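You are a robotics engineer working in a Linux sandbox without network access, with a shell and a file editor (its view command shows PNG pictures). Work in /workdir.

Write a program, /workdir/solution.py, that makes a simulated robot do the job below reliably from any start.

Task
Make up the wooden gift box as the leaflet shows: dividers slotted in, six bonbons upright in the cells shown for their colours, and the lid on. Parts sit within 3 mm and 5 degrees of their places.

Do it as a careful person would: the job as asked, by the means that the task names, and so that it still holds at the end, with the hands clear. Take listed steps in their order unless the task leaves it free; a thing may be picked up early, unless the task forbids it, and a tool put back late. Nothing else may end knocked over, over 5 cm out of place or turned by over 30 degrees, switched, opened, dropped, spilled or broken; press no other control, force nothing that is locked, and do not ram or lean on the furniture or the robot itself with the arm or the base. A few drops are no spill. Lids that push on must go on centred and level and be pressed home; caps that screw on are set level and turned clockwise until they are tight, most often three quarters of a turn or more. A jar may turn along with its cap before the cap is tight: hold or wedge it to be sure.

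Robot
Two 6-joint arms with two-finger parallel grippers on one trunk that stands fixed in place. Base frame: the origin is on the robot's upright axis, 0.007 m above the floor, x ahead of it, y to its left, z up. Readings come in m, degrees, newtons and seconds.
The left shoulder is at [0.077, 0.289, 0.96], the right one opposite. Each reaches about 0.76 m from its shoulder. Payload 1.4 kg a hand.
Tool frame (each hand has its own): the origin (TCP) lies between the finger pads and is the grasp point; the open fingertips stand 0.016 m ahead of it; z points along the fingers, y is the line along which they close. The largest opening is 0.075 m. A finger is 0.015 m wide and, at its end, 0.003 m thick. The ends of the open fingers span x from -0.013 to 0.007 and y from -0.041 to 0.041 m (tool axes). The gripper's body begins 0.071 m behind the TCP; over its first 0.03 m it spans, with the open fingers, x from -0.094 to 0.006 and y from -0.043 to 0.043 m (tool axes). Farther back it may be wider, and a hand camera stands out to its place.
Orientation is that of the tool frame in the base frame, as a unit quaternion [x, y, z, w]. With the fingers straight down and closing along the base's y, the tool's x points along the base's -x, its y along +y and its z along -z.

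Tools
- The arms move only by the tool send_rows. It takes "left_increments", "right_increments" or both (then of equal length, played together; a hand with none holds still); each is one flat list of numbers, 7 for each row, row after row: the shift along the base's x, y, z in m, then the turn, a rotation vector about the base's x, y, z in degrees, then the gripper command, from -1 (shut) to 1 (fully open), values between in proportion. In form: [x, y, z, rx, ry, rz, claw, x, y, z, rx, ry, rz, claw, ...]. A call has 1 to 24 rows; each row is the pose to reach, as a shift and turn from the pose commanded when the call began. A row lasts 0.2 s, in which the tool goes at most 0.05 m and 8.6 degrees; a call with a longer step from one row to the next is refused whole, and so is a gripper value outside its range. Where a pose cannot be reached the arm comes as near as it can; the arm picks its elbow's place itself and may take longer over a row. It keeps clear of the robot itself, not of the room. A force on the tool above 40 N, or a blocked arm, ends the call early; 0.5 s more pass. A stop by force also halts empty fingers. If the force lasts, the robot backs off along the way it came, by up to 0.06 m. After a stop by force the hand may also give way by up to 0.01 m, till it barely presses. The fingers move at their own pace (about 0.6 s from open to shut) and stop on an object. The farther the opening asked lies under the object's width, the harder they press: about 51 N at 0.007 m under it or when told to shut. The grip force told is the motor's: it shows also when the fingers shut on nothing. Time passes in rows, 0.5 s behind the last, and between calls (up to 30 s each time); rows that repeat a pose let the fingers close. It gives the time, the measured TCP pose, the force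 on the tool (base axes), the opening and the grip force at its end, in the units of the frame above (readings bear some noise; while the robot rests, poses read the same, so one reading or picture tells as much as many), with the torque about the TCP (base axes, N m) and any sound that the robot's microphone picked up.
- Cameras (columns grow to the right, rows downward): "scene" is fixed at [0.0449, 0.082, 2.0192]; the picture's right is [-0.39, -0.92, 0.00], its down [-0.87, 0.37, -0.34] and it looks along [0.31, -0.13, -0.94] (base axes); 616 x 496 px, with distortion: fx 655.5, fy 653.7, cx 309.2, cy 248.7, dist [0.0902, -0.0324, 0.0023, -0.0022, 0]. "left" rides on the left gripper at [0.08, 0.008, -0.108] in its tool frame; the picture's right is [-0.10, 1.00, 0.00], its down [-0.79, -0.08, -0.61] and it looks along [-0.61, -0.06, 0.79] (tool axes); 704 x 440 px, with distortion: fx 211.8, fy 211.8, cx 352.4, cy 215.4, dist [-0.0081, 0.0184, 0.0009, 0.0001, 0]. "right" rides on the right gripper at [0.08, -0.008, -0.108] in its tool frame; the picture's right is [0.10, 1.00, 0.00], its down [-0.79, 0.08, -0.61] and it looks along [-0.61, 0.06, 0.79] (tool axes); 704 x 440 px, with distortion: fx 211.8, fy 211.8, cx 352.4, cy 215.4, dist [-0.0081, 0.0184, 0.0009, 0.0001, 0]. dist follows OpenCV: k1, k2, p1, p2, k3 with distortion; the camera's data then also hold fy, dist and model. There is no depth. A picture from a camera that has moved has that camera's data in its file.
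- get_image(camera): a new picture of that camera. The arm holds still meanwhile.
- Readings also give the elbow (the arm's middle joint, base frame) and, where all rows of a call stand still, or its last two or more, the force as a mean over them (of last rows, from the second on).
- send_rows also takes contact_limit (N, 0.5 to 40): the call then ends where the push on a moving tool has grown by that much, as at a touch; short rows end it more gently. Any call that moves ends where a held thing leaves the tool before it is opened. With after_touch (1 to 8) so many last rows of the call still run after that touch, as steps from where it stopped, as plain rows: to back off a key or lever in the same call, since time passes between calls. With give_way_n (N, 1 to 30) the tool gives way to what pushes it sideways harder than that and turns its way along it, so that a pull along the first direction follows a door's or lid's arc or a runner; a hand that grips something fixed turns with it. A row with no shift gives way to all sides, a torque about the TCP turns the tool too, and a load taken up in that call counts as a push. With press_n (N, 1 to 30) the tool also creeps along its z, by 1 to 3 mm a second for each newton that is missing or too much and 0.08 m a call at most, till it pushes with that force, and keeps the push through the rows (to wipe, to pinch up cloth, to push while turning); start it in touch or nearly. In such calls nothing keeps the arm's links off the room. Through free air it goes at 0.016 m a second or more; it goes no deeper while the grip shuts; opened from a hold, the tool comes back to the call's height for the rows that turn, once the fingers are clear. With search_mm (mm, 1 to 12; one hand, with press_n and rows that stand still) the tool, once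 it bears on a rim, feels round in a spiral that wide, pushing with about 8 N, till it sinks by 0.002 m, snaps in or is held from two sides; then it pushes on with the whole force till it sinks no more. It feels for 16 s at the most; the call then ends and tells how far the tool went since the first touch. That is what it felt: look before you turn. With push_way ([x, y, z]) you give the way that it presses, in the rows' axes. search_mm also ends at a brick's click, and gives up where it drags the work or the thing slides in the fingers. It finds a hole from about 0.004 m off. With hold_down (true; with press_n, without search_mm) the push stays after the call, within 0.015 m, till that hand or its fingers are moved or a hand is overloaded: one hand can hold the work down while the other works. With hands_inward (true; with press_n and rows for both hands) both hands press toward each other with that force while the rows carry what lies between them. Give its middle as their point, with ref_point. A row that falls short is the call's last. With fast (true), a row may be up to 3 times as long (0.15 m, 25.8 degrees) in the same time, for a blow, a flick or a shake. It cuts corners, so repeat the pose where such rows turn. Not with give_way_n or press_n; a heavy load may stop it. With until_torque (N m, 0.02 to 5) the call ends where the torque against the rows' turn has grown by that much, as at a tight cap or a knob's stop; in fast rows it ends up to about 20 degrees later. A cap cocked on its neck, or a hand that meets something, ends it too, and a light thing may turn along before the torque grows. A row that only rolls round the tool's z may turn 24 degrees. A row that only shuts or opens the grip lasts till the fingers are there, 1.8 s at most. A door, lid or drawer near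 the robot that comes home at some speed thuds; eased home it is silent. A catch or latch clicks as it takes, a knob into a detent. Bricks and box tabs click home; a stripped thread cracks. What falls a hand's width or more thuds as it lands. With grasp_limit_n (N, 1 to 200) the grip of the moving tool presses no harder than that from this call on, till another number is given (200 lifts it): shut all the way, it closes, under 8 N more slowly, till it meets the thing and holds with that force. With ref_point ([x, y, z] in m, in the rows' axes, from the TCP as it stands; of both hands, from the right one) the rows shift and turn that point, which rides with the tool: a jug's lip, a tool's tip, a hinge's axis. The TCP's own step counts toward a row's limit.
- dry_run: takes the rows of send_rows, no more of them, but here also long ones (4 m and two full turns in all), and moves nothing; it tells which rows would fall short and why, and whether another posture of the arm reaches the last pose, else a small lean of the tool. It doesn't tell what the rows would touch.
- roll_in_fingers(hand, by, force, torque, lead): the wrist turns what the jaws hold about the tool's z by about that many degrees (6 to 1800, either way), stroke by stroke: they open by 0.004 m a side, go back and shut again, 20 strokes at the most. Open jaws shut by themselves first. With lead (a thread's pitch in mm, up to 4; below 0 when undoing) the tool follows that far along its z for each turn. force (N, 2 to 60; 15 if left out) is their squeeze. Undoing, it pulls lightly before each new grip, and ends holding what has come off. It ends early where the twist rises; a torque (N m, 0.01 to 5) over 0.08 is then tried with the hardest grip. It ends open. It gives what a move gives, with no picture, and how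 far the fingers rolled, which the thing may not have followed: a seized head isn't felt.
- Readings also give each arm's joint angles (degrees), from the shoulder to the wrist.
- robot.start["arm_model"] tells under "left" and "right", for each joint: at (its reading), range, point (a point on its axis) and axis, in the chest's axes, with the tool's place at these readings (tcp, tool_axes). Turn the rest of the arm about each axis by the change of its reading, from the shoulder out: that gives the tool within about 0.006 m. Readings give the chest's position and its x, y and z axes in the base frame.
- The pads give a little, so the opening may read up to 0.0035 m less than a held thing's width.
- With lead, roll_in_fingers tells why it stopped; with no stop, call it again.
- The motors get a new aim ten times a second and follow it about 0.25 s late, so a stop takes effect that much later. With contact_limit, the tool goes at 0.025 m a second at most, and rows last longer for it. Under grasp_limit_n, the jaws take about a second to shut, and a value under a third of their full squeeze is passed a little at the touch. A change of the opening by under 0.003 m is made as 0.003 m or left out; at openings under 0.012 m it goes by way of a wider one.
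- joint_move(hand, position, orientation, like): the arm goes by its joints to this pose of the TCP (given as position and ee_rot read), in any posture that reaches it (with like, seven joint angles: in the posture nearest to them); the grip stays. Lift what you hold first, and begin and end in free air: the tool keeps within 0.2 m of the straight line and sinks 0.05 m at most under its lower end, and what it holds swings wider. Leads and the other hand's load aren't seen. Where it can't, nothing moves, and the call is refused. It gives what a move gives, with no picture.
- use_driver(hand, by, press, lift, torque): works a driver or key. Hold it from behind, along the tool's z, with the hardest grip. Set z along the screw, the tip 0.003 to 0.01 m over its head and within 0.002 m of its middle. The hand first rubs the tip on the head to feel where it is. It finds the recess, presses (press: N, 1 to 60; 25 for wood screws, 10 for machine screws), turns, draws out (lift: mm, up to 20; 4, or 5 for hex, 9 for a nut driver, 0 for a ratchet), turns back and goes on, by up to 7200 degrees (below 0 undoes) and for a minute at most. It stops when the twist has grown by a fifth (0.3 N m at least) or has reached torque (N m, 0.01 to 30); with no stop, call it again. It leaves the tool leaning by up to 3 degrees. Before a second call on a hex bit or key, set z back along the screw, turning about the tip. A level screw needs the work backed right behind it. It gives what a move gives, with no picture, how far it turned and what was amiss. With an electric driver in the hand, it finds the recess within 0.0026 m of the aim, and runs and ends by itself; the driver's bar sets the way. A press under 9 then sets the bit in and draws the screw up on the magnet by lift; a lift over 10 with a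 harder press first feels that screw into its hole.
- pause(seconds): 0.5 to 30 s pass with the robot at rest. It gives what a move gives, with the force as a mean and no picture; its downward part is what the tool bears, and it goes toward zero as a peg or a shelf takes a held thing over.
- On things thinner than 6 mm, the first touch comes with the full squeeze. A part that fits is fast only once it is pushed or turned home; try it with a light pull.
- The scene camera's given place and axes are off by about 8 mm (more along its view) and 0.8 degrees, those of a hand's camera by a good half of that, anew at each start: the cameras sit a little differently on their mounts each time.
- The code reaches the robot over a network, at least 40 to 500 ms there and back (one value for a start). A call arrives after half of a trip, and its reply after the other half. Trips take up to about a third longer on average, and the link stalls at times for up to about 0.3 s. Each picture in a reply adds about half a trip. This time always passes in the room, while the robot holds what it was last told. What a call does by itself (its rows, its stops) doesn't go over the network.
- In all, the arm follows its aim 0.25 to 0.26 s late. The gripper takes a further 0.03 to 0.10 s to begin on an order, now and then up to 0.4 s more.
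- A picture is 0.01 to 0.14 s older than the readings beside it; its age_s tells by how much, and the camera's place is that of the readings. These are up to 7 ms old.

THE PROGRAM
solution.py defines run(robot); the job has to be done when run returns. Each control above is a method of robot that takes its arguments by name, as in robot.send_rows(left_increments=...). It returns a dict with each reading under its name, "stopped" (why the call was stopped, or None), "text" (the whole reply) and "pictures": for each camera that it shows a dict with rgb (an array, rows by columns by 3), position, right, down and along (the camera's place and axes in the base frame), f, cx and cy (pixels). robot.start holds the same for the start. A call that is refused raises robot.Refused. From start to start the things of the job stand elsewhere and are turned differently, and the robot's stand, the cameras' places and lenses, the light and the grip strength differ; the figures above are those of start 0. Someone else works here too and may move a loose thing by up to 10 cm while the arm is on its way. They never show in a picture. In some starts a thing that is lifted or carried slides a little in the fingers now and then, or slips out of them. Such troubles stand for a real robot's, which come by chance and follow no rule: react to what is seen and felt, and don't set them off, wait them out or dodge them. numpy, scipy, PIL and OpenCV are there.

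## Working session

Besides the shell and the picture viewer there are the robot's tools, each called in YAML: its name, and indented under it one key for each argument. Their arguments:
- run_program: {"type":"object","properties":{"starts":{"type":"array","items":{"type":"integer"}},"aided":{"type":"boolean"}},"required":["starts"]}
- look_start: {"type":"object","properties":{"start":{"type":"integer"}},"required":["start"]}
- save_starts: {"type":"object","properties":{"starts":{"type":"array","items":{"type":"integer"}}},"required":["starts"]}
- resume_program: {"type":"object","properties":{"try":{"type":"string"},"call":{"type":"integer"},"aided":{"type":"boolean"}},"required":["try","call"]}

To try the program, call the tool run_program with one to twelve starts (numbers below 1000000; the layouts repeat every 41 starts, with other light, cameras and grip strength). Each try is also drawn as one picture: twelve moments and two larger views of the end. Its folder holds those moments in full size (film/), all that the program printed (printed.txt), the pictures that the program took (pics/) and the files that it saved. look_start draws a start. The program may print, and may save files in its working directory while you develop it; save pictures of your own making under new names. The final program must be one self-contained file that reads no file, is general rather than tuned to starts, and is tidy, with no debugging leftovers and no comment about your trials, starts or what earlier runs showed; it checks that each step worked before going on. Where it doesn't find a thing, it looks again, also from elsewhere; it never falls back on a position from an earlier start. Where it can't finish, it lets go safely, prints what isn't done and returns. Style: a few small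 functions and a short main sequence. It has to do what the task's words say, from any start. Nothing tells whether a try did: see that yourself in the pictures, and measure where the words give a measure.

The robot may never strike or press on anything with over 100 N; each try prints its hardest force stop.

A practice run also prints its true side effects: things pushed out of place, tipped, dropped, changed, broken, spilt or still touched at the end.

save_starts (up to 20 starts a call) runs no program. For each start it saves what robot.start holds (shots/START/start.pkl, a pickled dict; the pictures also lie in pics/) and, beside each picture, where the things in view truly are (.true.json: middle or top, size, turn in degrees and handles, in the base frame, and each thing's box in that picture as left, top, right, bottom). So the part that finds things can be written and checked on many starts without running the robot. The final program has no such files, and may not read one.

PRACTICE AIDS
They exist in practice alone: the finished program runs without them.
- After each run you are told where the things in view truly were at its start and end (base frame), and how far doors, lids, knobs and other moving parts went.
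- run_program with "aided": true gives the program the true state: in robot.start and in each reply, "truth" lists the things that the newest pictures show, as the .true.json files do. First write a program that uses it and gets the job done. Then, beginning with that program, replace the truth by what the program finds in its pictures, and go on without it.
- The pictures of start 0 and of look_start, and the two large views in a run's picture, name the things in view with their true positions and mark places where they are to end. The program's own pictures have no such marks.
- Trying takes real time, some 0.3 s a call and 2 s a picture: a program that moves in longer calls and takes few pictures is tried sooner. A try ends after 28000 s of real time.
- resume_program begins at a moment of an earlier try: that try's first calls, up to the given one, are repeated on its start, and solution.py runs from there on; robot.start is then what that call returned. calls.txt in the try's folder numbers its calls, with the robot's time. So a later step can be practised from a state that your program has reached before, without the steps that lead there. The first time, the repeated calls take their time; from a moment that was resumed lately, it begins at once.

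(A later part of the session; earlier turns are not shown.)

run_program:
  starts: [311,312,313,314,315,316,317,318,319,320,321,322]
  aided: true

```text
start 311: the program ran to its end; ended at 983 s after 432 calls; force stops 0; side effects: none; picture: runs/066_start311/film.png
truly, at the start (base frame, m): wooden gift box middle [0.501, 0.01, 0.766], turned 69.0 degrees; long divider middle [0.471, 0.229, 0.767], turned -15.0 degrees; short divider middle [0.46, 0.191, 0.767], turned -15.0 degrees; short divider middle [0.45, 0.152, 0.767], turned -15.0 degrees; brown bonbon middle [0.413, -0.167, 0.763], turned 94.0 degrees; purple bonbon middle [0.471, -0.163, 0.763], turned 94.0 degrees; green bonbon middle [0.475, -0.221, 0.763], turned 94.0 degrees; orange bonbon middle [0.529, -0.159, 0.763], turned 94.0 degrees; pink bonbon middle [0.533, -0.217, 0.763], turned 94.0 degrees; white bonbon middle [0.591, -0.213, 0.763], turned 94.0 degrees; gift box lid middle [0.649, 0.111, 0.76], turned 83.0 degrees; yellow bonbon middle [0.417, -0.225, 0.763], turned 94.0 degrees; slat rack middle [0.46, 0.191, 0.755], turned -105.0 degrees
truly, at the end (base frame, m): wooden gift box middle [0.453, 0.011, 0.766], turned 60.0 degrees; gift box lid middle [0.454, 0.011, 0.794], turned 60.0 degrees; yellow bonbon middle [0.417, -0.225, 0.763], turned 94.0 degrees; slat rack middle [0.46, 0.192, 0.755], turned -104.0 degrees; bonbon dish middle [0.502, -0.19, 0.75], turned -86.0 degrees; blue bonbon middle [0.587, -0.155, 0.763], turned 94.0 degrees
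, pink bonbon 0.8, orange bonbon 1.2, white bonbon 1.6, purple bonbon 1.8, lid 0.3
END calls 432 pics 135 t 982.9 cpu 83

start 312: the program ran to its end; ended at 849 s after 360 calls; force stops 0; side effects: none; picture: runs/066_start312/film.png
truly, at the start (base frame, m): wooden gift box middle [0.558, 0.009, 0.758], turned -7.0 degrees; long divider middle [0.34, 0.176, 0.759], turned -19.0 degrees; short divider middle [0.327, 0.138, 0.759], turned -19.0 degrees; short divider middle [0.314, 0.1, 0.759], turned -19.0 degrees; brown bonbon middle [0.418, -0.139, 0.754], turned 84.0 degrees; purple bonbon middle [0.476, -0.145, 0.754], turned 84.0 degrees; green bonbon middle [0.47, -0.202, 0.754], turned 84.0 degrees; orange bonbon middle [0.534, -0.15, 0.754], turned 84.0 degrees; pink bonbon middle [0.528, -0.208, 0.754], turned 84.0 degrees; white bonbon middle [0.586, -0.214, 0.754], turned 84.0 degrees; gift box lid middle [0.567, 0.193, 0.752], turned -91.0 degrees; slat rack middle [0.327, 0.138, 0.747], turned -109.0 degrees; yellow bonbon middle [0.412, -0.197, 0.754], turned 84.0 degrees; bonbon dish middle [0.502, -0.176, 0.742], turned -96.0 degrees; blue bonbon middle [0.591, -0.156, 0.754], turned 84.0 degrees
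truly, at the end (base frame, m): wooden gift box middle [0.413, 0.013, 0.758], turned 31.0 degrees; gift box lid middle [0.413, 0.012, 0.785], turned 31.0 degrees; yellow bonbon middle [0.412, -0.197, 0.754], turned 84.0 degrees; slat rack middle [0.327, 0.137, 0.747], turned -109.0 degrees; bonbon dish middle [0.502, -0.176, 0.742], turned -96.0 degrees; price rail middle [0.657, 0.571, 0.764], turned 1.0 degrees; blue bonbon middle [0.591, -0.156, 0.754], turned 84.0 degrees; cross brace middle [0.656, 0.617, 0.769], turned 1.0 degrees
, pink bonbon 0.7, orange bonbon 0.3, white bonbon 0.4, purple bonbon 0.4, lid 1.1
END calls 360 pics 116 t 849.2 cpu 85

start 313: the program ran to its end; ended at 921 s after 350 calls; force stops 0; side effects: none; picture: runs/066_start313/film.png
truly, at the start (base frame, m): wooden gift box middle [0.377, 0.028, 0.769], turned -89.0 degrees; long divider middle [0.308, 0.261, 0.77], turned 24.0 degrees; short divider middle [0.324, 0.224, 0.77], turned 24.0 degrees; short divider middle [0.34, 0.188, 0.77], turned 24.0 degrees; brown bonbon middle [0.394, -0.116, 0.765], turned 97.0 degrees; purple bonbon middle [0.452, -0.11, 0.765], turned 97.0 degrees; green bonbon middle [0.458, -0.167, 0.765], turned 97.0 degrees; orange bonbon middle [0.509, -0.103, 0.765], turned 97.0 degrees; pink bonbon middle [0.516, -0.161, 0.765], turned 97.0 degrees; white bonbon middle [0.574, -0.154, 0.765], turned 97.0 degrees; gift box lid middle [0.511, 0.15, 0.763], turned -66.0 degrees; slat rack middle [0.324, 0.224, 0.758], turned -66.0 degrees; yellow bonbon middle [0.401, -0.174, 0.765], turned 97.0 degrees; bonbon dish middle [0.484, -0.135, 0.753], turned -83.0 degrees; blue bonbon middle [0.567, -0.096, 0.765], turned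 97.0 degrees
truly, at the end (base frame, m): wooden gift box middle [0.367, 0.036, 0.769], turned -89.0 degrees; gift box lid middle [0.367, 0.036, 0.797], turned -89.0 degrees; slat rack middle [0.324, 0.224, 0.758], turned -67.0 degrees; yellow bonbon middle [0.401, -0.174, 0.765], turned 97.0 degrees; bonbon dish middle [0.484, -0.135, 0.753], turned -83.0 degrees; price rail middle [0.585, 0.65, 0.775], turned 7.0 degrees; cross brace middle [0.579, 0.696, 0.781], turned 7.0 degrees
, pink bonbon 1.3, orange bonbon 1.0, white bonbon 1.5, purple bonbon 2.2, lid 0.9
END calls 350 pics 116 t 920.6 cpu 76

start 314: the program ran to its end; ended at 821 s after 374 calls; force stops 0; side effects: none; picture: runs/066_start314/film.png
truly, at the start (base frame, m): wooden gift box middle [0.415, -0.099, 0.755], turned -2.0 degrees; long divider middle [0.405, 0.142, 0.756], turned -25.0 degrees; short divider middle [0.388, 0.106, 0.756], turned -25.0 degrees; short divider middle [0.371, 0.07, 0.756], turned -25.0 degrees; brown bonbon middle [0.339, -0.264, 0.752], turned 84.0 degrees; purple bonbon middle [0.397, -0.271, 0.752], turned 84.0 degrees; green bonbon middle [0.391, -0.328, 0.752], turned 84.0 degrees; orange bonbon middle [0.455, -0.277, 0.752], turned 84.0 degrees; pink bonbon middle [0.448, -0.335, 0.752], turned 84.0 degrees; white bonbon middle [0.506, -0.341, 0.752], turned 84.0 degrees; gift box lid middle [0.599, -0.091, 0.749], turned 62.0 degrees; yellow bonbon middle [0.333, -0.322, 0.752], turned 84.0 degrees; bonbon dish middle [0.423, -0.303, 0.739], turned -96.0 degrees; blue bonbon middle [0.512, -0.284, 0.752], turned 84.0 degrees; slat rack middle [0.388, 0.106, 0.744], turned -115.0 degrees
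truly, at the end (base frame, m): wooden gift box middle [0.408, -0.102, 0.755], turned 0.0 degrees; long divider middle [0.407, -0.102, 0.749], turned 0.0 degrees; short divider middle [0.43, -0.102, 0.749], turned -90.0 degrees; brown bonbon middle [0.408, -0.124, 0.753], turned 174.0 degrees; orange bonbon middle [0.365, -0.079, 0.753], turned 81.0 degrees; white bonbon middle [0.408, -0.077, 0.753], turned 172.0 degrees; gift box lid middle [0.408, -0.102, 0.783], turned 0.0 degrees; yellow bonbon middle [0.333, -0.322, 0.752], turned 84.0 degrees; bonbon dish middle [0.423, -0.303, 0.739], turned -96.0 degrees; blue bonbon middle [0.512, -0.284, 0.752], turned 84.0 degrees; slat rack middle [0.387, 0.105, 0.744], turned -115.0 degrees
 pink bonbon 0.7, orange bonbon 1.5, white bonbon 1.6, purple bonbon 1.1, lid 0.1
END calls 374 pics 132 t 821.0 cpu 102

start 315: the program ran to its end; ended at 896 s after 389 calls; force stops 0; side effects: none; picture: runs/066_start315/film.png
truly, at the start (base frame, m): wooden gift box middle [0.432, 0.064, 0.769], turned 104.0 degrees; long divider middle [0.527, 0.332, 0.77], turned 28.0 degrees; short divider middle [0.546, 0.297, 0.77], turned 28.0 degrees; short divider middle [0.565, 0.261, 0.77], turned 28.0 degrees; brown bonbon middle [0.438, -0.137, 0.766], turned 105.0 degrees; purple bonbon middle [0.494, -0.121, 0.766], turned 105.0 degrees; green bonbon middle [0.509, -0.178, 0.766], turned 105.0 degrees; orange bonbon middle [0.55, -0.106, 0.766], turned 105.0 degrees; pink bonbon middle [0.565, -0.162, 0.766], turned 105.0 degrees; white bonbon middle [0.621, -0.147, 0.766], turned 105.0 degrees; gift box lid middle [0.59, 0.078, 0.763], turned 88.0 degrees; slat rack middle [0.546, 0.297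, 0.758], turned -62.0 degrees; yellow bonbon middle [0.453, -0.193, 0.766], turned 105.0 degrees; bonbon dish middle [0.529, -0.142, 0.753], turned -75.0 degrees; blue bonbon middle [0.606, -0.091, 0.766], turned 105.0 degrees
truly, at the end (base frame, m): wooden gift box middle [0.419, 0.074, 0.769], turned 107.0 degrees; gift box lid middle [0.42, 0.074, 0.797], turned 107.0 degrees; slat rack middle [0.546, 0.297, 0.758], turned -62.0 degrees; yellow bonbon middle [0.453, -0.193, 0.766], turned 105.0 degrees; bonbon dish middle [0.529, -0.142, 0.753], turned -75.0 degrees
, pink bonbon 0.6, orange bonbon 0.7, white bonbon 0.8, purple bonbon 0.8, lid 0.5
END calls 389 pics 128 t 896.0 cpu 81

start 316: the program ran to its end; ended at 1512 s after 650 calls; force stops 0; side effects: none; picture: runs/066_start316/film.png
truly, at the start (base frame, m): wooden gift box middle [0.46, 0.113, 0.769], turned 129.0 degrees; long divider middle [0.488, 0.343, 0.77], turned 16.0 degrees; short divider middle [0.499, 0.305, 0.77], turned 16.0 degrees; short divider middle [0.51, 0.267, 0.77], turned 16.0 degrees; brown bonbon middle [0.454, -0.083, 0.765], turned 92.0 degrees; purple bonbon middle [0.512, -0.081, 0.765], turned 92.0 degrees; green bonbon middle [0.513, -0.139, 0.765], turned 92.0 degrees; orange bonbon middle [0.569, -0.079, 0.765], turned 92.0 degrees; pink bonbon middle [0.571, -0.137, 0.765], turned 92.0 degrees; white bonbon middle [0.629, -0.135, 0.765], turned 92.0 degrees; gift box lid middle [0.639, 0.259, 0.763], turned -93.0 degrees; slat rack middle [0.499, 0.305, 0.758], turned -74.0 degrees; yellow bonbon middle [0.455, -0.141, 0.765], turned 92.0 degrees
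truly, at the end (base frame, m): wooden gift box middle [0.409, 0.051, 0.769], turned 88.0 degrees; gift box lid middle [0.409, 0.051, 0.796], turned -92.0 degrees; slat rack middle [0.499, 0.306, 0.758], turned -73.0 degrees; yellow bonbon middle [0.455, -0.141, 0.765], turned 92.0 degrees; bonbon dish middle [0.541, -0.109, 0.753], turned -88.0 degrees
 pink bonbon 1.0, orange bonbon 0.7, white bonbon 0.9, purple bonbon 2.2, lid 0.4
END calls 650 pics 219 t 1512.0 cpu 77

start 317: the program ran to its end; ended at 923 s after 371 calls; force stops 0; side effects: none; picture: runs/066_start317/film.png
truly, at the start (base frame, m): wooden gift box middle [0.393, 0.025, 0.767], turned 18.0 degrees; long divider middle [0.289, 0.291, 0.768], turned -6.0 degrees; short divider middle [0.285, 0.252, 0.768], turned -6.0 degrees; short divider middle [0.281, 0.212, 0.768], turned -6.0 degrees; brown bonbon middle [0.273, -0.135, 0.763], turned 91.0 degrees; purple bonbon middle [0.331, -0.133, 0.763], turned 91.0 degrees; green bonbon middle [0.332, -0.191, 0.763], turned 91.0 degrees; orange bonbon middle [0.389, -0.132, 0.763], turned 91.0 degrees; pink bonbon middle [0.39, -0.19, 0.763], turned 91.0 degrees; white bonbon middle [0.448, -0.189, 0.763], turned 91.0 degrees; gift box lid middle [0.46, 0.282, 0.761], turned -121.0 degrees; yellow bonbon middle [0.274, -0.193, 0.763], turned 91.0 degrees; bonbon dish middle [0.361, -0.162, 0.751], turned -89.0 degrees; slat rack middle [0.285, 0.252, 0.756], turned -96.0 degrees; blue bonbon middle [0.447, -0.131, 0.763], turned 91.0 degrees; gift box leaflet middle [0.681, 0.057, 0.879], turned -90.0 degrees
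truly, at the end (base frame, m): wooden gift box middle [0.382, 0.034, 0.767], turned 17.0 degrees; gift box lid middle [0.381, 0.033, 0.794], turned -163.0 degrees; slat rack middle [0.286, 0.252, 0.756], turned -96.0 degrees; yellow bonbon middle [0.274, -0.193, 0.763], turned 91.0 degrees; bonbon dish middle [0.361, -0.162, 0.751], turned -89.0 degrees; blue bonbon middle [0.447, -0.131, 0.763], turned 91.0 degrees; price rail middle [0.569, 0.623, 0.773], turned 2.0 degrees; cross brace middle [0.568, 0.669, 0.778], turned 2.0 degrees; header sign middle [0.566, 0.715, 0.792], turned 2.0 degrees; board rack middle [0.566, 0.715, 0.759], turned -88.0 degrees
, pink bonbon 0.6, orange bonbon 0.1, white bonbon 0.8, purple bonbon 1.1, lid 0.6
END calls 371 pics 124 t 922.8 cpu 92

start 318: the program ran to its end; ended at 845 s after 379 calls; force stops 0; side effects: none; picture: runs/066_start318/film.png
truly, at the start (base frame, m): wooden gift box middle [0.46, 0.11, 0.761], turned -169.0 degrees; long divider middle [0.344, 0.286, 0.762], turned -27.0 degrees; short divider middle [0.326, 0.251, 0.762], turned -27.0 degrees; short divider middle [0.308, 0.215, 0.762], turned -27.0 degrees; brown bonbon middle [0.334, -0.027, 0.757], turned 90.0 degrees; purple bonbon middle [0.392, -0.027, 0.757], turned 90.0 degrees; green bonbon middle [0.392, -0.085, 0.757], turned 90.0 degrees; orange bonbon middle [0.45, -0.027, 0.757], turned 90.0 degrees; pink bonbon middle [0.45, -0.085, 0.757], turned 90.0 degrees; white bonbon middle [0.508, -0.085, 0.757], turned 90.0 degrees; gift box lid middle [0.492, 0.391, 0.755], turned 97.0 degrees; slat rack middle [0.326, 0.251, 0.75], turned -117.0 degrees; yellow bonbon middle [0.334, -0.085, 0.757], turned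 90.0 degrees; bonbon dish middle [0.421, -0.056, 0.745], turned -90.0 degrees; blue bonbon middle [0.508, -0.027, 0.757], turned 90.0 degrees
truly, at the end (base frame, m): wooden gift box middle [0.452, 0.115, 0.761], turned -168.0 degrees; gift box lid middle [0.452, 0.114, 0.788], turned 12.0 degrees; slat rack middle [0.325, 0.25, 0.75], turned -117.0 degrees; yellow bonbon middle [0.334, -0.085, 0.757], turned 90.0 degrees; bonbon dish middle [0.421, -0.056, 0.745], turned -90.0 degrees; price rail middle [0.574, 0.716, 0.767], turned 3.0 degrees
, pink bonbon 1.3, orange bonbon 1.2, white bonbon 0.7, purple bonbon 1.2, lid 1.0
END calls 379 pics 132 t 844.5 cpu 76

start 319: the program ran to its end; ended at 720 s after 336 calls; force stops 0; side effects: none; picture: runs/066_start319/film.png
truly, at the start (base frame, m): wooden gift box middle [0.581, -0.023, 0.767], turned -127.0 degrees; long divider middle [0.409, 0.084, 0.768], turned 12.0 degrees; short divider middle [0.418, 0.045, 0.768], turned 12.0 degrees; short divider middle [0.426, 0.006, 0.768], turned 12.0 degrees; brown bonbon middle [0.317, -0.197, 0.764], turned 93.0 degrees; purple bonbon middle [0.375, -0.194, 0.764], turned 93.0 degrees; green bonbon middle [0.378, -0.252, 0.764], turned 93.0 degrees; orange bonbon middle [0.433, -0.19, 0.764], turned 93.0 degrees; pink bonbon middle [0.436, -0.248, 0.764], turned 93.0 degrees; white bonbon middle [0.494, -0.245, 0.764], turned 93.0 degrees; gift box lid middle [0.535, 0.197, 0.761], turned -98.0 degrees; yellow bonbon middle [0.32, -0.255, 0.764], turned 93.0 degrees; bonbon dish middle [0.405, -0.221, 0.751], turned -87.0 degrees; blue bonbon middle [0.491, -0.187, 0.764], turned 93.0 degrees; slat rack middle [0.418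, 0.045, 0.756], turned -78.0 degrees
truly, at the end (base frame, m): wooden gift box middle [0.355, -0.089, 0.767], turned 166.0 degrees; gift box lid middle [0.354, -0.09, 0.795], turned -14.0 degrees; yellow bonbon middle [0.32, -0.255, 0.764], turned 93.0 degrees; bonbon dish middle [0.405, -0.221, 0.751], turned -87.0 degrees; blue bonbon middle [0.491, -0.187, 0.764], turned 93.0 degrees; slat rack middle [0.417, 0.047, 0.756], turned -78.0 degrees
, pink bonbon 0.3, orange bonbon 0.4, white bonbon 1.4, purple bonbon 1.0, lid 0.9
END calls 336 pics 114 t 720.2 cpu 82

start 320: the program ran to its end; ended at 1049 s after 391 calls; force stops 0; side effects: none; picture: runs/066_start320/film.png
truly, at the start (base frame, m): wooden gift box middle [0.339, 0.147, 0.765], turned -178.0 degrees; long divider middle [0.285, 0.333, 0.766], turned -27.0 degrees; short divider middle [0.267, 0.297, 0.766], turned -27.0 degrees; short divider middle [0.249, 0.262, 0.766], turned -27.0 degrees; brown bonbon middle [0.285, -0.06, 0.761], turned 95.0 degrees; purple bonbon middle [0.343, -0.055, 0.761], turned 95.0 degrees; green bonbon middle [0.347, -0.113, 0.761], turned 95.0 degrees; orange bonbon middle [0.4, -0.05, 0.761], turned 95.0 degrees; pink bonbon middle [0.405, -0.108, 0.761], turned 95.0 degrees; white bonbon middle [0.463, -0.104, 0.761], turned 95.0 degrees; gift box lid middle [0.47, 0.304, 0.759], turned -96.0 degrees; slat rack middle [0.267, 0.297, 0.754], turned -117.0 degrees; yellow bonbon middle [0.29, -0.118, 0.761], turned 95.0 degrees; blue bonbon middle [0.458, -0.046, 0.761], turned 95.0 degrees; gift box leaflet middle [0.678, 0.138, 0.877], turned -94.0 degrees; bonbon dish middle [0.374, -0.082, 0.749], turned -85.0 degrees
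truly, at the end (base frame, m): wooden gift box middle [0.331, 0.153, 0.765], turned -179.0 degrees; gift box lid middle [0.33, 0.152, 0.792], turned -179.0 degrees; slat rack middle [0.266, 0.296, 0.754], turned -117.0 degrees; yellow bonbon middle [0.29, -0.118, 0.761], turned 95.0 degrees; bonbon dish middle [0.374, -0.082, 0.749], turned -85.0 degrees; price rail middle [0.58, 0.667, 0.771], turned 0.0 degrees; cross brace middle [0.58, 0.713, 0.776], turned 0.0 degrees
 pink bonbon 1.2, orange bonbon 0.7, white bonbon 1.7, purple bonbon 1.7, lid 0.2
END calls 391 pics 137 t 1048.3 cpu 78

start 321: the program ran to its end; ended at 732 s after 318 calls; force stops 0; side effects: none; picture: runs/066_start321/film.png
truly, at the start (base frame, m): wooden gift box middle [0.471, 0.181, 0.768], turned 121.0 degrees; long divider middle [0.334, 0.417, 0.769], turned 36.0 degrees; short divider middle [0.357, 0.385, 0.769], turned 36.0 degrees; short divider middle [0.38, 0.352, 0.769], turned 36.0 degrees; brown bonbon middle [0.361, 0.01, 0.764], turned 91.0 degrees; purple bonbon middle [0.419, 0.01, 0.764], turned 91.0 degrees; green bonbon middle [0.419, -0.048, 0.764], turned 91.0 degrees; orange bonbon middle [0.477, 0.011, 0.764], turned 91.0 degrees; pink bonbon middle [0.477, -0.047, 0.764], turned 91.0 degrees; white bonbon middle [0.535, -0.046, 0.764], turned 91.0 degrees; gift box lid middle [0.495, 0.461, 0.762], turned -67.0 degrees; slat rack middle [0.357, 0.385, 0.757], turned -54.0 degrees; yellow bonbon middle [0.361, -0.048, 0.764], turned 91.0 degrees; bonbon dish middle [0.448, -0.018, 0.752], turned -89.0 degrees
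truly, at the end (base frame, m): wooden gift box middle [0.46, 0.184, 0.768], turned 122.0 degrees; gift box lid middle [0.459, 0.184, 0.796], turned -58.0 degrees; slat rack middle [0.358, 0.383, 0.757], turned -54.0 degrees; yellow bonbon middle [0.361, -0.048, 0.764], turned 91.0 degrees; gift box leaflet middle [0.729, 0.297, 0.881], turned -88.0 degrees
, pink bonbon 1.4, orange bonbon 0.3, white bonbon 0.4, purple bonbon 1.2, lid 0.2
END calls 318 pics 109 t 731.4 cpu 76

start 322: the program ran to its end; ended at 900 s after 404 calls; force stops 0; side effects: none; picture: runs/066_start322/film.png
truly, at the start (base frame, m): wooden gift box middle [0.348, -0.023, 0.764], turned -166.0 degrees; long divider middle [0.46, 0.277, 0.765], turned 16.0 degrees; short divider middle [0.471, 0.238, 0.765], turned 16.0 degrees; short divider middle [0.482, 0.2, 0.765], turned 16.0 degrees; brown bonbon middle [0.444, -0.151, 0.76], turned 95.0 degrees; purple bonbon middle [0.502, -0.146, 0.76], turned 95.0 degrees; green bonbon middle [0.507, -0.203, 0.76], turned 95.0 degrees; orange bonbon middle [0.559, -0.14, 0.76], turned 95.0 degrees; pink bonbon middle [0.565, -0.198, 0.76], turned 95.0 degrees; white bonbon middle [0.622, -0.193, 0.76], turned 95.0 degrees; gift box lid middle [0.539, 0.081, 0.758], turned -154.0 degrees; slat rack middle [0.471, 0.238, 0.753], turned -74.0 degrees; yellow bonbon middle [0.449, -0.209, 0.76], turned 95.0 degrees; price rail middle [0.633, 0.558, 0.77], turned 4.0 degrees; cross brace middle [0.63, 0.604, 0.776], turned 4.0 degrees; header sign middle [0.627, 0.65, 0.789], turned 4.0 degrees
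truly, at the end (base frame, m): wooden gift box middle [0.338, -0.02, 0.764], turned -166.0 degrees; gift box lid middle [0.338, -0.021, 0.792], turned -166.0 degrees; yellow bonbon middle [0.449, -0.209, 0.76], turned 95.0 degrees; slat rack middle [0.471, 0.238, 0.753], turned -74.0 degrees; bonbon dish middle [0.533, -0.172, 0.748], turned -85.0 degrees; price rail middle [0.633, 0.558, 0.77], turned 4.0 degrees; cross brace middle [0.63, 0.604, 0.776], turned 4.0 degrees
, pink bonbon 0.7, orange bonbon 0.6, white bonbon 0.7, purple bonbon 0.7, lid 0.4
END calls 404 pics 133 t 900.2 cpu 82
```

```bash
cd /workdir; dev/r 066; grep -v "^  #" runs/066_start316/out.txt | cut -c1-130 | awk '!/^ SEAT/ || $5>2 {print}' | head -60
```

```text
066_start311 CARRY box [501 8 69] [450 0 59]; !box is not where it was#26; CARRY box [438 15 71] [450 0 59]; ..pi222 2.6/2.3; ..br275 2.0/1.7; ..........li430 0.3/1.0
066_start312 CARRY box [552 9 -6] [420 10 29]; gr161 2.0/1.4; ......gr319 2.0/2.1; .....li358 1.1/1.0
066_start313 .br159 2.2/2.5; ..!white is not where it was#213; ..br254 2.2/3.5; ...pu293 2.2/2.0; .br309 2.2/3.5; ...pu321 2.2/2.0; li347 0.9/0.0
066_start314 .br173 3.3/3.5; .............li372 0.1/0.0
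066_start315 .....pu298 2.3/2.7; .......li387 0.5/1.0
066_start316 CARRY box [460 102 128] [410 50 89]; !box is not where it was#25; CARRY box [520 82 127] [410 50 89]; ..pi214 1.9/3.0; ..pu311 3.0/2.8; !right hand was stopped: stopped in row 10 #327; pu367 2.2/2.4; .gr381 4.3/3.8; ..br432 7.0/6.2; .sh476 0.9/0.3 TILT3; ...or494 5.3/5.5; .....wh556 6.0/5.8; ......pu621 2.2/2.2; li648 0.4/0.0
066_start317 .br177 2.1/1.6; .br189 2.0/1.6; ..br232 2.0/1.6; .....br333 2.2/1.6; ....li369 0.6/1.4
066_start318 .br167 2.3/2.0; .sh199 0.3/1.1 TILT3; ......sh331 1.5/0.4 TILT3; ......li377 1.0/1.0
066_start319 CARRY box [576 -24 53] [360 -80 165]; ............li333 0.9/1.4
066_start320 ............sh311 3.3/1.2; sh351 1.2/0.9 TILT3; ......li389 0.2/1.4
066_start321 ......sh279 2.1/0.3 TILT3; ......li316 0.2/0.9
066_start322 .br166 3.0/2.9; ..............li401 0.4/1.0
 SURVEY #21 table 736.3 [array([-0.4, -0.1,  2.1, -3. , -0.7, -2.2]), array([-1.4,  1.4,  0.7,  0.6, -1. , -2.5])] missing []
 CARRY box [460 102 128] [410  50  89]
 PICK #21 box left at [460.3 102.  738. ] tilt 20 yaw -52 to yaw -52 roll 0
Trying again: the box is not where it was
 BACK #25
 CARRY box [520  82 127] [410  50  89]
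 PICK #26 box left at [520.7  82.9 739.9] tilt 30 yaw -52 to yaw -52 roll 0
 PICK #40 long divider left at [492.6 333.7 747.8] tilt 20 yaw 16 to yaw -89 roll 0
 PICK #69 short divider left at [499.  299.3 750.6] tilt 20 yaw 15 to yaw 2 roll 0
 PICK #96 short divider left at [510.3 260.2 750.4] tilt 20 yaw 15 to yaw 0 roll 0
 PICK #126 green bonbon right at [ 512.1 -152.2  739.3] tilt 20 yaw 2 to yaw 91 roll 8
 PICK #157 brown bonbon right at [452.5 -94.4 739.3] tilt 15 yaw 2 to yaw 1 roll 0
 PICK #183 pink bonbon right at [ 569.7 -150.9  739.3] tilt 15 yaw 1 to yaw 91 roll 8
 PICK #214 orange bonbon right at [568.7 -92.5 739.3] tilt 20 yaw 31 to yaw 92 roll -8
 PICK #243 white bonbon right at [ 627.2 -147.5  739.3] tilt 30 yaw 2 to yaw 1 roll 0
 PICK #282 purple bonbon right at [511.  -93.3 739.3] tilt 15 yaw 2 to yaw 91 roll -8
 SEAT #311 purple bonbon 3.0 [-2.9 -2.2] T[-2.8 -0.2 -0.5] 0 0.88
 PICK #311 purple bonbon right at [426.8  -5.9 743. ] tilt 15 yaw 87 to yaw 87 roll -8
   #327 TEXT ["right joints allow a turn about the tool's z of: [170.0, -70.0]", 'stopped in row 10 (right hand): the held thing l
Trying again: the right hand was stopped: stopped in row 10 (right hand): the held thing left the tool; the commanded pose is now 
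 BACK #327
 SEEK #331 pu [424  -4] ('pu', [421, -2, -93], 'boxed') 1.29 t0 ('T', [425, 5, 766], 0)
 PICK #331 purple bonbon right at [421.5  -2.  743.4] tilt 15 yaw -3 to yaw 87 roll -8
 SEAT #367 purple bonbon 2.2 [ 2.  -1.1] T[ 2.2 -1.  -0.5] 0 0.96
 SEAT #381 green bonbon 4.3 [4.6 0.2] T[ 3.8  0.2 -0.5] 0 1.00
 PICK #381 green bonbon left at [386.8  94.7 745.1] tilt 10 yaw -93 to yaw -93 roll -8
 SEAT #432 brown bonbon 7.0 [0.1 7. ] T[ 0.2  6.2 -0.5] 0 0.79
 PICK #432 brown bonbon right at [383.4  50.1 742.7] tilt 15 yaw 87 to yaw -3 roll 8
 SEAT #494 orange bonbon 5.3 [ 5.4 -1. ] T[ 5.4 -0.8 -0.5] 0 0.96
 PICK #494 orange bonbon left at [432.2  92.  745.1] tilt 10 yaw -93 to yaw -93 roll 8
 SEAT #556 white bonbon 6.0 [0.4 6. ] T[ 0.4  5.8 -0.5] 0 1.00
 PICK #556 white bonbon left at [430.7  48.2 742.7] tilt 15 yaw -93 to yaw -3 roll 8
 SEAT #621 purple bonbon 2.2 [ 2.1 -0.9] T[ 2.2 -0.  -0.5] 0 0.95
 PICK #621 lid left at [645.2 247.4 734.9] tilt 0 yaw -4 to yaw -3 roll 0
   #643 TEXT ["left joints allow a turn about the tool's z of: [150.0, -80.0]", "stopped in row 11 (left hand): the force on the t
 SEAT #648 lid 0.4 [ 0.3  1.5 -1.  -0.4 -0.2 -0.2] T[ 0.   0.  -0.5] 0 0.94
Done. Seen off their places by: long divider 0.0, short divider 0.3, short divider 0.3, green bonbon 0.5, brown bonbon 0.4, pink b
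END calls 650 pics 219 t 1512.0 cpu 77
```

```bash
cd /workdir; cat src/*.py > solution.py; python3 -c "import solution"; grep -n "truth\|open(\|pickle\|start 0\|runs/" solution.py; awk 'length>115' solution.py | wc -l; md5sum solution.py
```

```text
0
8b846a34eb5abcf09b15444986227953  solution.py
```

run_program:
  starts: [323,324,325,326,327,328,329,330,331,332]

```text
start 323: the program ran to its end; ended at 1169 s after 514 calls; force stops 0; side effects: none; picture: runs/067_start323/film.png
truly, at the start (base frame, m): wooden gift box middle [0.414, 0.019, 0.763], turned -95.0 degrees; long divider middle [0.494, 0.287, 0.764], turned 29.0 degrees; short divider middle [0.514, 0.252, 0.764], turned 29.0 degrees; short divider middle [0.533, 0.218, 0.764], turned 29.0 degrees; brown bonbon middle [0.493, -0.136, 0.759], turned 96.0 degrees; purple bonbon middle [0.551, -0.13, 0.759], turned 96.0 degrees; green bonbon middle [0.556, -0.188, 0.759], turned 96.0 degrees; orange bonbon middle [0.608, -0.125, 0.759], turned 96.0 degrees; pink bonbon middle [0.614, -0.182, 0.759], turned 96.0 degrees; white bonbon middle [0.672, -0.177, 0.759], turned 96.0 degrees; gift box lid middle [0.597, 0.019, 0.757], turned -99.0 degrees; slat rack middle [0.514, 0.252, 0.752], turned -61.0 degrees; yellow bonbon middle [0.498, -0.193, 0.759], turned 96.0 degrees; bonbon dish middle [0.582, -0.156, 0.747], turned -84.0 degrees
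truly, at the end (base frame, m): wooden gift box middle [0.403, 0.027, 0.763], turned -97.0 degrees; gift box lid middle [0.403, 0.026, 0.791], turned -97.0 degrees; slat rack middle [0.514, 0.252, 0.752], turned -61.0 degrees; yellow bonbon middle [0.498, -0.193, 0.759], turned 96.0 degrees
Trying again: the left hand was stopped: stopped in row 10 (left hand): the held thing left the tool; the commanded pose is now the measured one
Done. Seen off their places by: long divider 0.0, short divider 0.3, short divider 0.3, green bonbon 1.4, brown bonbon 2.3, pink bonbon 0.9, orange bonbon 0.4, white bonbon 0.2, purple bonbon 1.4, lid 0.7

start 324: the program ran to its end; ended at 1054 s after 433 calls; force stops 0; side effects: none; picture: runs/067_start324/film.png
truly, at the start (base frame, m): wooden gift box middle [0.409, -0.071, 0.761], turned -41.0 degrees; long divider middle [0.53, 0.154, 0.762], turned 0.0 degrees; short divider middle [0.53, 0.114, 0.762], turned 0.0 degrees; short divider middle [0.531, 0.074, 0.762], turned 0.0 degrees; brown bonbon middle [0.36, -0.238, 0.757], turned 85.0 degrees; purple bonbon middle [0.418, -0.243, 0.757], turned 85.0 degrees; green bonbon middle [0.412, -0.301, 0.757], turned 85.0 degrees; orange bonbon middle [0.476, -0.249, 0.757], turned 85.0 degrees; pink bonbon middle [0.47, -0.306, 0.757], turned 85.0 degrees; white bonbon middle [0.528, -0.312, 0.757], turned 85.0 degrees; gift box lid middle [0.61, -0.077, 0.755], turned 67.0 degrees; yellow bonbon middle [0.355, -0.296, 0.757], turned 85.0 degrees; bonbon dish middle [0.444, -0.275, 0.745], turned -95.0 degrees; slat rack middle [0.53, 0.114, 0.75], turned -90.0 degrees
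truly, at the end (base frame, m): wooden gift box middle [0.378, 0.127, 0.761], turned -90.0 degrees; long divider middle [0.378, 0.127, 0.755], turned -90.0 degrees; short divider middle [0.378, 0.105, 0.755], turned 0.0 degrees; short divider middle [0.378, 0.149, 0.755], turned 1.0 degrees; brown bonbon middle [0.354, 0.127, 0.758], turned 86.0 degrees; purple bonbon middle [0.4, 0.083, 0.758], turned 177.0 degrees; green bonbon middle [0.355, 0.172, 0.758], turned 177.0 degrees; orange bonbon middle [0.401, 0.172, 0.758], turned 175.0 degrees; pink bonbon middle [0.354, 0.082, 0.758], turned 176.0 degrees; white bonbon middle [0.4, 0.129, 0.758], turned 88.0 degrees; gift box lid middle [0.378, 0.128, 0.789], turned 90.0 degrees; yellow bonbon middle [0.355, -0.296, 0.757], turned 85.0 degrees; bonbon dish middle [0.444, -0.275, 0.745], turned -95.0 degrees; blue bonbon middle [0.533, -0.254, 0.757], turned 85.0 degrees; slat rack middle [0.53, 0.113, 0.75], turned -90.0 degrees
Done. Seen off their places by: long divider 0.0, short divider 0.3, short divider 0.9, green bonbon 0.6, brown bonbon 1.0, pink bonbon 0.6, orange bonbon 1.2, white bonbon 1.9, purple bonbon 0.6, lid 0.3

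start 325: the program ran to its end; ended at 928 s after 389 calls; force stops 0; side effects: none; picture: runs/067_start325/film.png
truly, at the start (base frame, m): wooden gift box middle [0.509, 0.053, 0.758], turned -160.0 degrees; long divider middle [0.349, 0.197, 0.759], turned 1.0 degrees; short divider middle [0.35, 0.157, 0.759], turned 1.0 degrees; short divider middle [0.351, 0.117, 0.759], turned 1.0 degrees; brown bonbon middle [0.322, -0.172, 0.754], turned 96.0 degrees; purple bonbon middle [0.379, -0.166, 0.754], turned 96.0 degrees; green bonbon middle [0.386, -0.223, 0.754], turned 96.0 degrees; orange bonbon middle [0.437, -0.159, 0.754], turned 96.0 degrees; pink bonbon middle [0.443, -0.217, 0.754], turned 96.0 degrees; white bonbon middle [0.501, -0.21, 0.754], turned 96.0 degrees; gift box lid middle [0.528, 0.221, 0.752], turned -102.0 degrees; slat rack middle [0.35, 0.157, 0.747], turned -89.0 degrees; yellow bonbon middle [0.328, -0.23, 0.754], turned 96.0 degrees; blue bonbon middle [0.494, -0.153, 0.754], turned 96.0 degrees; bonbon dish middle [0.411, -0.191, 0.742], turned -84.0 degrees
truly, at the end (base frame, m): wooden gift box middle [0.497, 0.06, 0.758], turned -160.0 degrees; long divider middle [0.497, 0.059, 0.752], turned 20.0 degrees; short divider middle [0.477, 0.052, 0.752], turned -70.0 degrees; short divider middle [0.518, 0.067, 0.752], turned -71.0 degrees; brown bonbon middle [0.49, 0.079, 0.755], turned 70.0 degrees; purple bonbon middle [0.463, 0.024, 0.755], turned 116.0 degrees; green bonbon middle [0.531, 0.095, 0.755], turned 114.0 degrees; orange bonbon middle [0.547, 0.053, 0.755], turned 144.0 degrees; pink bonbon middle [0.448, 0.067, 0.755], turned 116.0 degrees; white bonbon middle [0.506, 0.039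, 0.755], turned -155.0 degrees; gift box lid middle [0.527, 0.22, 0.752], turned -102.0 degrees; yellow bonbon middle [0.328, -0.23, 0.754], turned 96.0 degrees; bonbon dish middle [0.411, -0.191, 0.742], turned -84.0 degrees; slat rack middle [0.35, 0.156, 0.747], turned -88.0 degrees; blue bonbon middle [0.494, -0.153, 0.754], turned 96.0 degrees; price rail middle [0.636, 0.526, 0.764], turned 1.0 degrees
Trying again: the box is not where it was
Trying again: the box is not where it was
Trying again: the box is not where it was
Trying again: the box is not where it was
Trying again: the box is not where it was
Trying again: the box is not where it was
Trying again: the box is not where it was
Trying again: the box is not where it was
Stopping, as a step went wrong too often. Not in place: lid

start 326: the program ran to its end; ended at 979 s after 422 calls; force stops 0; side effects: none; picture: runs/067_start326/film.png
truly, at the start (base frame, m): wooden gift box middle [0.498, 0.079, 0.759], turned -25.0 degrees; long divider middle [0.475, 0.323, 0.76], turned -34.0 degrees; short divider middle [0.453, 0.289, 0.76], turned -34.0 degrees; short divider middle [0.431, 0.256, 0.76], turned -34.0 degrees; brown bonbon middle [0.367, -0.102, 0.755], turned 83.0 degrees; purple bonbon middle [0.425, -0.109, 0.755], turned 83.0 degrees; green bonbon middle [0.418, -0.166, 0.755], turned 83.0 degrees; orange bonbon middle [0.482, -0.116, 0.755], turned 83.0 degrees; pink bonbon middle [0.475, -0.173, 0.755], turned 83.0 degrees; white bonbon middle [0.533, -0.18, 0.755], turned 83.0 degrees; gift box lid middle [0.614, 0.287, 0.753], turned -100.0 degrees; slat rack middle [0.453, 0.289, 0.748], turned -124.0 degrees; yellow bonbon middle [0.36, -0.16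, 0.755], turned 83.0 degrees; bonbon dish middle [0.45, -0.141, 0.743], turned -97.0 degrees
truly, at the end (base frame, m): wooden gift box middle [0.378, 0.136, 0.759], turned -89.0 degrees; gift box lid middle [0.379, 0.136, 0.786], turned -89.0 degrees; slat rack middle [0.453, 0.289, 0.748], turned -124.0 degrees; yellow bonbon middle [0.36, -0.16, 0.755], turned 83.0 degrees; bonbon dish middle [0.45, -0.141, 0.743], turned -97.0 degrees; blue bonbon middle [0.54, -0.123, 0.755], turned 83.0 degrees
Trying again: the box is not where it was
Done. Seen off their places by: long divider 0.0, short divider 0.3, short divider 0.6, green bonbon 0.8, brown bonbon 0.4, pink bonbon 0.4, orange bonbon 1.5, white bonbon 0.2, purple bonbon 0.5, lid 0.2

start 327: the program ran to its end; ended at 1168 s after 520 calls; force stops 0; side effects: none; picture: runs/067_start327/film.png
truly, at the start (base frame, m): wooden gift box middle [0.533, 0.038, 0.756], turned 178.0 degrees; long divider middle [0.426, 0.208, 0.757], turned 4.0 degrees; short divider middle [0.429, 0.168, 0.757], turned 4.0 degrees; short divider middle [0.432, 0.128, 0.757], turned 4.0 degrees; brown bonbon middle [0.417, -0.206, 0.753], turned 92.0 degrees; purple bonbon middle [0.475, -0.205, 0.753], turned 92.0 degrees; green bonbon middle [0.476, -0.263, 0.753], turned 92.0 degrees; orange bonbon middle [0.533, -0.203, 0.753], turned 92.0 degrees; pink bonbon middle [0.534, -0.261, 0.753], turned 92.0 degrees; white bonbon middle [0.592, -0.26, 0.753], turned 92.0 degrees; gift box lid middle [0.605, 0.238, 0.751], turned -57.0 degrees; slat rack middle [0.429, 0.168, 0.745], turned -86.0 degrees; yellow bonbon middle [0.418, -0.264, 0.753], turned 92.0 degrees; bonbon dish middle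 [0.505, -0.233, 0.74], turned -88.0 degrees
truly, at the end (base frame, m): wooden gift box middle [0.399, 0.009, 0.756], turned 91.0 degrees; gift box lid middle [0.4, 0.009, 0.784], turned -88.0 degrees; yellow bonbon middle [0.418, -0.264, 0.753], turned 92.0 degrees; slat rack middle [0.429, 0.166, 0.745], turned -86.0 degrees; bonbon dish middle [0.505, -0.233, 0.74], turned -88.0 degrees; blue bonbon middle [0.591, -0.202, 0.753], turned 92.0 degrees
Trying again: the right hand was stopped: stopped in row 15 (right hand): the held thing left the tool; the commanded pose is now the measured one
Trying again: the right hand was stopped: stopped in row 7 (right hand): the held thing left the tool; the commanded pose is now the measured one
Done. Seen off their places by: long divider 0.0, short divider 0.3, short divider 0.3, green bonbon 2.2, brown bonbon 1.1, pink bonbon 1.3, orange bonbon 0.7, white bonbon 0.9, purple bonbon 0.6, lid 0.9

start 328: the program ran to its end; ended at 928 s after 367 calls; force stops 0; side effects: none; picture: runs/067_start328/film.png
truly, at the start (base frame, m): wooden gift box middle [0.464, -0.067, 0.759], turned 153.0 degrees; long divider middle [0.394, 0.139, 0.76], turned -24.0 degrees; short divider middle [0.378, 0.102, 0.76], turned -24.0 degrees; short divider middle [0.361, 0.066, 0.76], turned -24.0 degrees; brown bonbon middle [0.397, -0.198, 0.755], turned 80.0 degrees; purple bonbon middle [0.454, -0.208, 0.755], turned 80.0 degrees; green bonbon middle [0.444, -0.265, 0.755], turned 80.0 degrees; orange bonbon middle [0.511, -0.218, 0.755], turned 80.0 degrees; pink bonbon middle [0.501, -0.275, 0.755], turned 80.0 degrees; white bonbon middle [0.558, -0.285, 0.755], turned 80.0 degrees; gift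 box lid middle [0.656, 0.078, 0.753], turned -96.0 degrees; yellow bonbon middle [0.387, -0.256, 0.755], turned 80.0 degrees; bonbon dish middle [0.477, -0.242, 0.743], turned -100.0 degrees; blue bonbon middle [0.568, -0.228, 0.755], turned 80.0 degrees; slat rack middle [0.378, 0.102, 0.748], turned -114.0 degrees
truly, at the end (base frame, m): wooden gift box middle [0.355, -0.056, 0.759], turned -89.0 degrees; gift box lid middle [0.356, -0.055, 0.786], turned -89.0 degrees; yellow bonbon middle [0.387, -0.256, 0.755], turned 80.0 degrees; bonbon dish middle [0.477, -0.242, 0.743], turned -100.0 degrees; blue bonbon middle [0.568, -0.228, 0.755], turned 80.0 degrees; slat rack middle [0.377, 0.101, 0.748], turned -114.0 degrees
Done. Seen off their places by: long divider 0.0, short divider 0.3, short divider 0.0, green bonbon 1.1, brown bonbon 1.2, pink bonbon 0.6, orange bonbon 0.4, white bonbon 1.1, purple bonbon 0.6, lid 1.2

start 329: the program ran to its end; ended at 788 s after 368 calls; force stops 0; side effects: none; picture: runs/067_start329/film.png
truly, at the start (base frame, m): wooden gift box middle [0.577, -0.031, 0.769], turned 49.0 degrees; long divider middle [0.397, 0.133, 0.77], turned -5.0 degrees; short divider middle [0.394, 0.093, 0.77], turned -5.0 degrees; short divider middle [0.391, 0.053, 0.77], turned -5.0 degrees; brown bonbon middle [0.399, -0.257, 0.766], turned 92.0 degrees; purple bonbon middle [0.457, -0.255, 0.766], turned 92.0 degrees; green bonbon middle [0.458, -0.313, 0.766], turned 92.0 degrees; orange bonbon middle [0.515, -0.254, 0.766], turned 92.0 degrees; pink bonbon middle [0.516, -0.312, 0.766], turned 92.0 degrees; white bonbon middle [0.574, -0.31, 0.766], turned 92.0 degrees; gift box lid middle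 [0.607, 0.164, 0.764], turned -2.0 degrees; yellow bonbon middle [0.4, -0.315, 0.766], turned 92.0 degrees; bonbon dish middle [0.486, -0.284, 0.753], turned -88.0 degrees; slat rack middle [0.394, 0.093, 0.758], turned -95.0 degrees
truly, at the end (base frame, m): wooden gift box middle [0.436, -0.093, 0.769], turned -24.0 degrees; gift box lid middle [0.436, -0.093, 0.797], turned -24.0 degrees; yellow bonbon middle [0.4, -0.315, 0.766], turned 92.0 degrees; bonbon dish middle [0.486, -0.284, 0.753], turned -88.0 degrees; blue bonbon middle [0.572, -0.252, 0.766], turned 92.0 degrees; slat rack middle [0.394, 0.094, 0.758], turned -95.0 degrees
Trying again: the box is not where it was
Done. Seen off their places by: long divider 0.0, short divider 0.3, short divider 0.0, green bonbon 0.8, brown bonbon 1.4, pink bonbon 1.4, orange bonbon 1.2, white bonbon 1.2, purple bonbon 1.8, lid 0.6

start 330: the program ran to its end; ended at 845 s after 350 calls; force stops 0; side effects: none; picture: runs/067_start330/film.png
truly, at the start (base frame, m): wooden gift box middle [0.427, 0.076, 0.758], turned 116.0 degrees; long divider middle [0.404, 0.288, 0.759], turned 36.0 degrees; short divider middle [0.428, 0.256, 0.759], turned 36.0 degrees; short divider middle [0.452, 0.224, 0.759], turned 36.0 degrees; brown bonbon middle [0.381, -0.081, 0.755], turned 93.0 degrees; purple bonbon middle [0.439, -0.079, 0.755], turned 93.0 degrees; green bonbon middle [0.441, -0.137, 0.755], turned 93.0 degrees; orange bonbon middle [0.497, -0.076, 0.755], turned 93.0 degrees; pink bonbon middle [0.499, -0.134, 0.755], turned 93.0 degrees; white bonbon middle [0.557, -0.131, 0.755], turned 93.0 degrees; gift box lid middle [0.575, 0.183, 0.752], turned -82.0 degrees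; yellow bonbon middle [0.383, -0.139, 0.755], turned 93.0 degrees; slat rack middle [0.428, 0.256, 0.747], turned -54.0 degrees; bonbon dish middle [0.469, -0.106, 0.742], turned -87.0 degrees; blue bonbon middle [0.555, -0.073, 0.755], turned 93.0 degrees
truly, at the end (base frame, m): wooden gift box middle [0.411, 0.083, 0.758], turned 117.0 degrees; gift box lid middle [0.41, 0.083, 0.786], turned -63.0 degrees; slat rack middle [0.428, 0.256, 0.747], turned -54.0 degrees; yellow bonbon middle [0.383, -0.139, 0.755], turned 93.0 degrees; bonbon dish middle [0.469, -0.106, 0.742], turned -87.0 degrees; price rail middle [0.65, 0.643, 0.764], turned 5.0 degrees
Done. Seen off their places by: long divider 0.0, short divider 0.3, short divider 0.3, green bonbon 0.4, brown bonbon 1.4, pink bonbon 0.3, orange bonbon 0.9, white bonbon 1.2, purple bonbon 1.6, lid 0.2

start 331: the program ran to its end; ended at 433 s after 181 calls; force stops 0; side effects: none; picture: runs/067_start331/film.png
truly, at the start (base frame, m): wooden gift box middle [0.642, 0.003, 0.765], turned -56.0 degrees; long divider middle [0.464, 0.208, 0.766], turned -11.0 degrees; short divider middle [0.456, 0.169, 0.766], turned -11.0 degrees; short divider middle [0.448, 0.13, 0.766], turned -11.0 degrees; brown bonbon middle [0.438, -0.152, 0.762], turned 70.0 degrees; purple bonbon middle [0.493, -0.172, 0.762], turned 70.0 degrees; green bonbon middle [0.473, -0.226, 0.762], turned 70.0 degrees; orange bonbon middle [0.547, -0.191, 0.762], turned 70.0 degrees; pink bonbon middle [0.528, -0.246, 0.762], turned 70.0 degrees; white bonbon middle [0.582, -0.266, 0.762], turned 70.0 degrees; gift box lid middle [0.686, 0.236, 0.76], turned -90.0 degrees; yellow bonbon middle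 [0.419, -0.207, 0.762], turned 70.0 degrees; slat rack middle [0.456, 0.169, 0.754], turned -101.0 degrees; bonbon dish middle [0.51, -0.209, 0.749], turned -110.0 degrees
truly, at the end (base frame, m): wooden gift box middle [0.477, -0.003, 0.765], turned -103.0 degrees; long divider middle [0.465, 0.209, 0.766], turned -12.0 degrees; short divider middle [0.48, 0.164, 0.766], turned -13.0 degrees; short divider middle [0.474, 0.125, 0.766], turned -13.0 degrees; brown bonbon middle [0.438, -0.152, 0.762], turned 70.0 degrees; purple bonbon middle [0.493, -0.172, 0.762], turned 70.0 degrees; green bonbon middle [0.473, -0.226, 0.762], turned 70.0 degrees; orange bonbon middle [0.547, -0.191, 0.762], turned 70.0 degrees; pink bonbon middle [0.528, -0.246, 0.762], turned 70.0 degrees; white bonbon middle [0.582, -0.266, 0.762], turned 70.0 degrees; gift box lid middle [0.686, 0.236, 0.76], turned -90.0 degrees; yellow bonbon middle [0.419, -0.207, 0.762], turned 70.0 degrees; bonbon dish middle [0.51, -0.209, 0.749], turned -110.0 degrees; slat rack middle [0.465, 0.167, 0.754], turned -103.0 degrees; blue bonbon middle [0.602, -0.211, 0.762], turned 70.0 degrees
Trying again: the long divider is caught
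Trying again: the rack is not where it was
Trying again: the rack is not where it was
Trying again: the rack is not where it was
Trying again: the rack is not where it was
Trying again: the rack is not where it was
Trying again: the long divider has slid in the fingers
Trying again: the rack is not where it was
Stopping, as a step went wrong too often. Not in place: long divider, short divider, short divider, green bonbon, brown bonbon, pink bonbon, orange bonbon, white bonbon, purple bonbon, lid

start 332: the program ran to its end; ended at 995 s after 410 calls; force stops 0; side effects: none; picture: runs/067_start332/film.png
truly, at the start (base frame, m): wooden gift box middle [0.562, -0.027, 0.764], turned 174.0 degrees; long divider middle [0.451, 0.264, 0.765], turned 6.0 degrees; short divider middle [0.455, 0.224, 0.765], turned 6.0 degrees; short divider middle [0.459, 0.184, 0.765], turned 6.0 degrees; brown bonbon middle [0.35, -0.123, 0.761], turned 86.0 degrees; purple bonbon middle [0.407, -0.127, 0.761], turned 86.0 degrees; green bonbon middle [0.403, -0.185, 0.761], turned 86.0 degrees; orange bonbon middle [0.465, -0.131, 0.761], turned 86.0 degrees; pink bonbon middle [0.461, -0.189, 0.761], turned 86.0 degrees; white bonbon middle [0.519, -0.193, 0.761], turned 86.0 degrees; gift box lid middle [0.61, 0.179, 0.759], turned -120.0 degrees; yellow bonbon middle [0.345, -0.181, 0.761], turned 86.0 degrees; bonbon dish middle [0.434, -0.158, 0.748], turned -94.0 degrees; blue bonbon middle [0.523, -0.136, 0.761], turned 86.0 degrees; slat rack middle [0.455, 0.224, 0.753], turned -84.0 degrees
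truly, at the end (base frame, m): wooden gift box middle [0.429, 0.025, 0.764], turned -88.0 degrees; gift box lid middle [0.43, 0.025, 0.792], turned -88.0 degrees; yellow bonbon middle [0.345, -0.181, 0.761], turned 86.0 degrees; slat rack middle [0.455, 0.225, 0.753], turned -84.0 degrees; bonbon dish middle [0.434, -0.158, 0.748], turned -94.0 degrees; blue bonbon middle [0.523, -0.136, 0.761], turned 86.0 degrees
Done. Seen off their places by: long divider 0.0, short divider 0.0, short divider 0.3, green bonbon 1.2, brown bonbon 2.0, pink bonbon 0.6, orange bonbon 0.6, white bonbon 0.7, purple bonbon 0.7, lid 0.2
```

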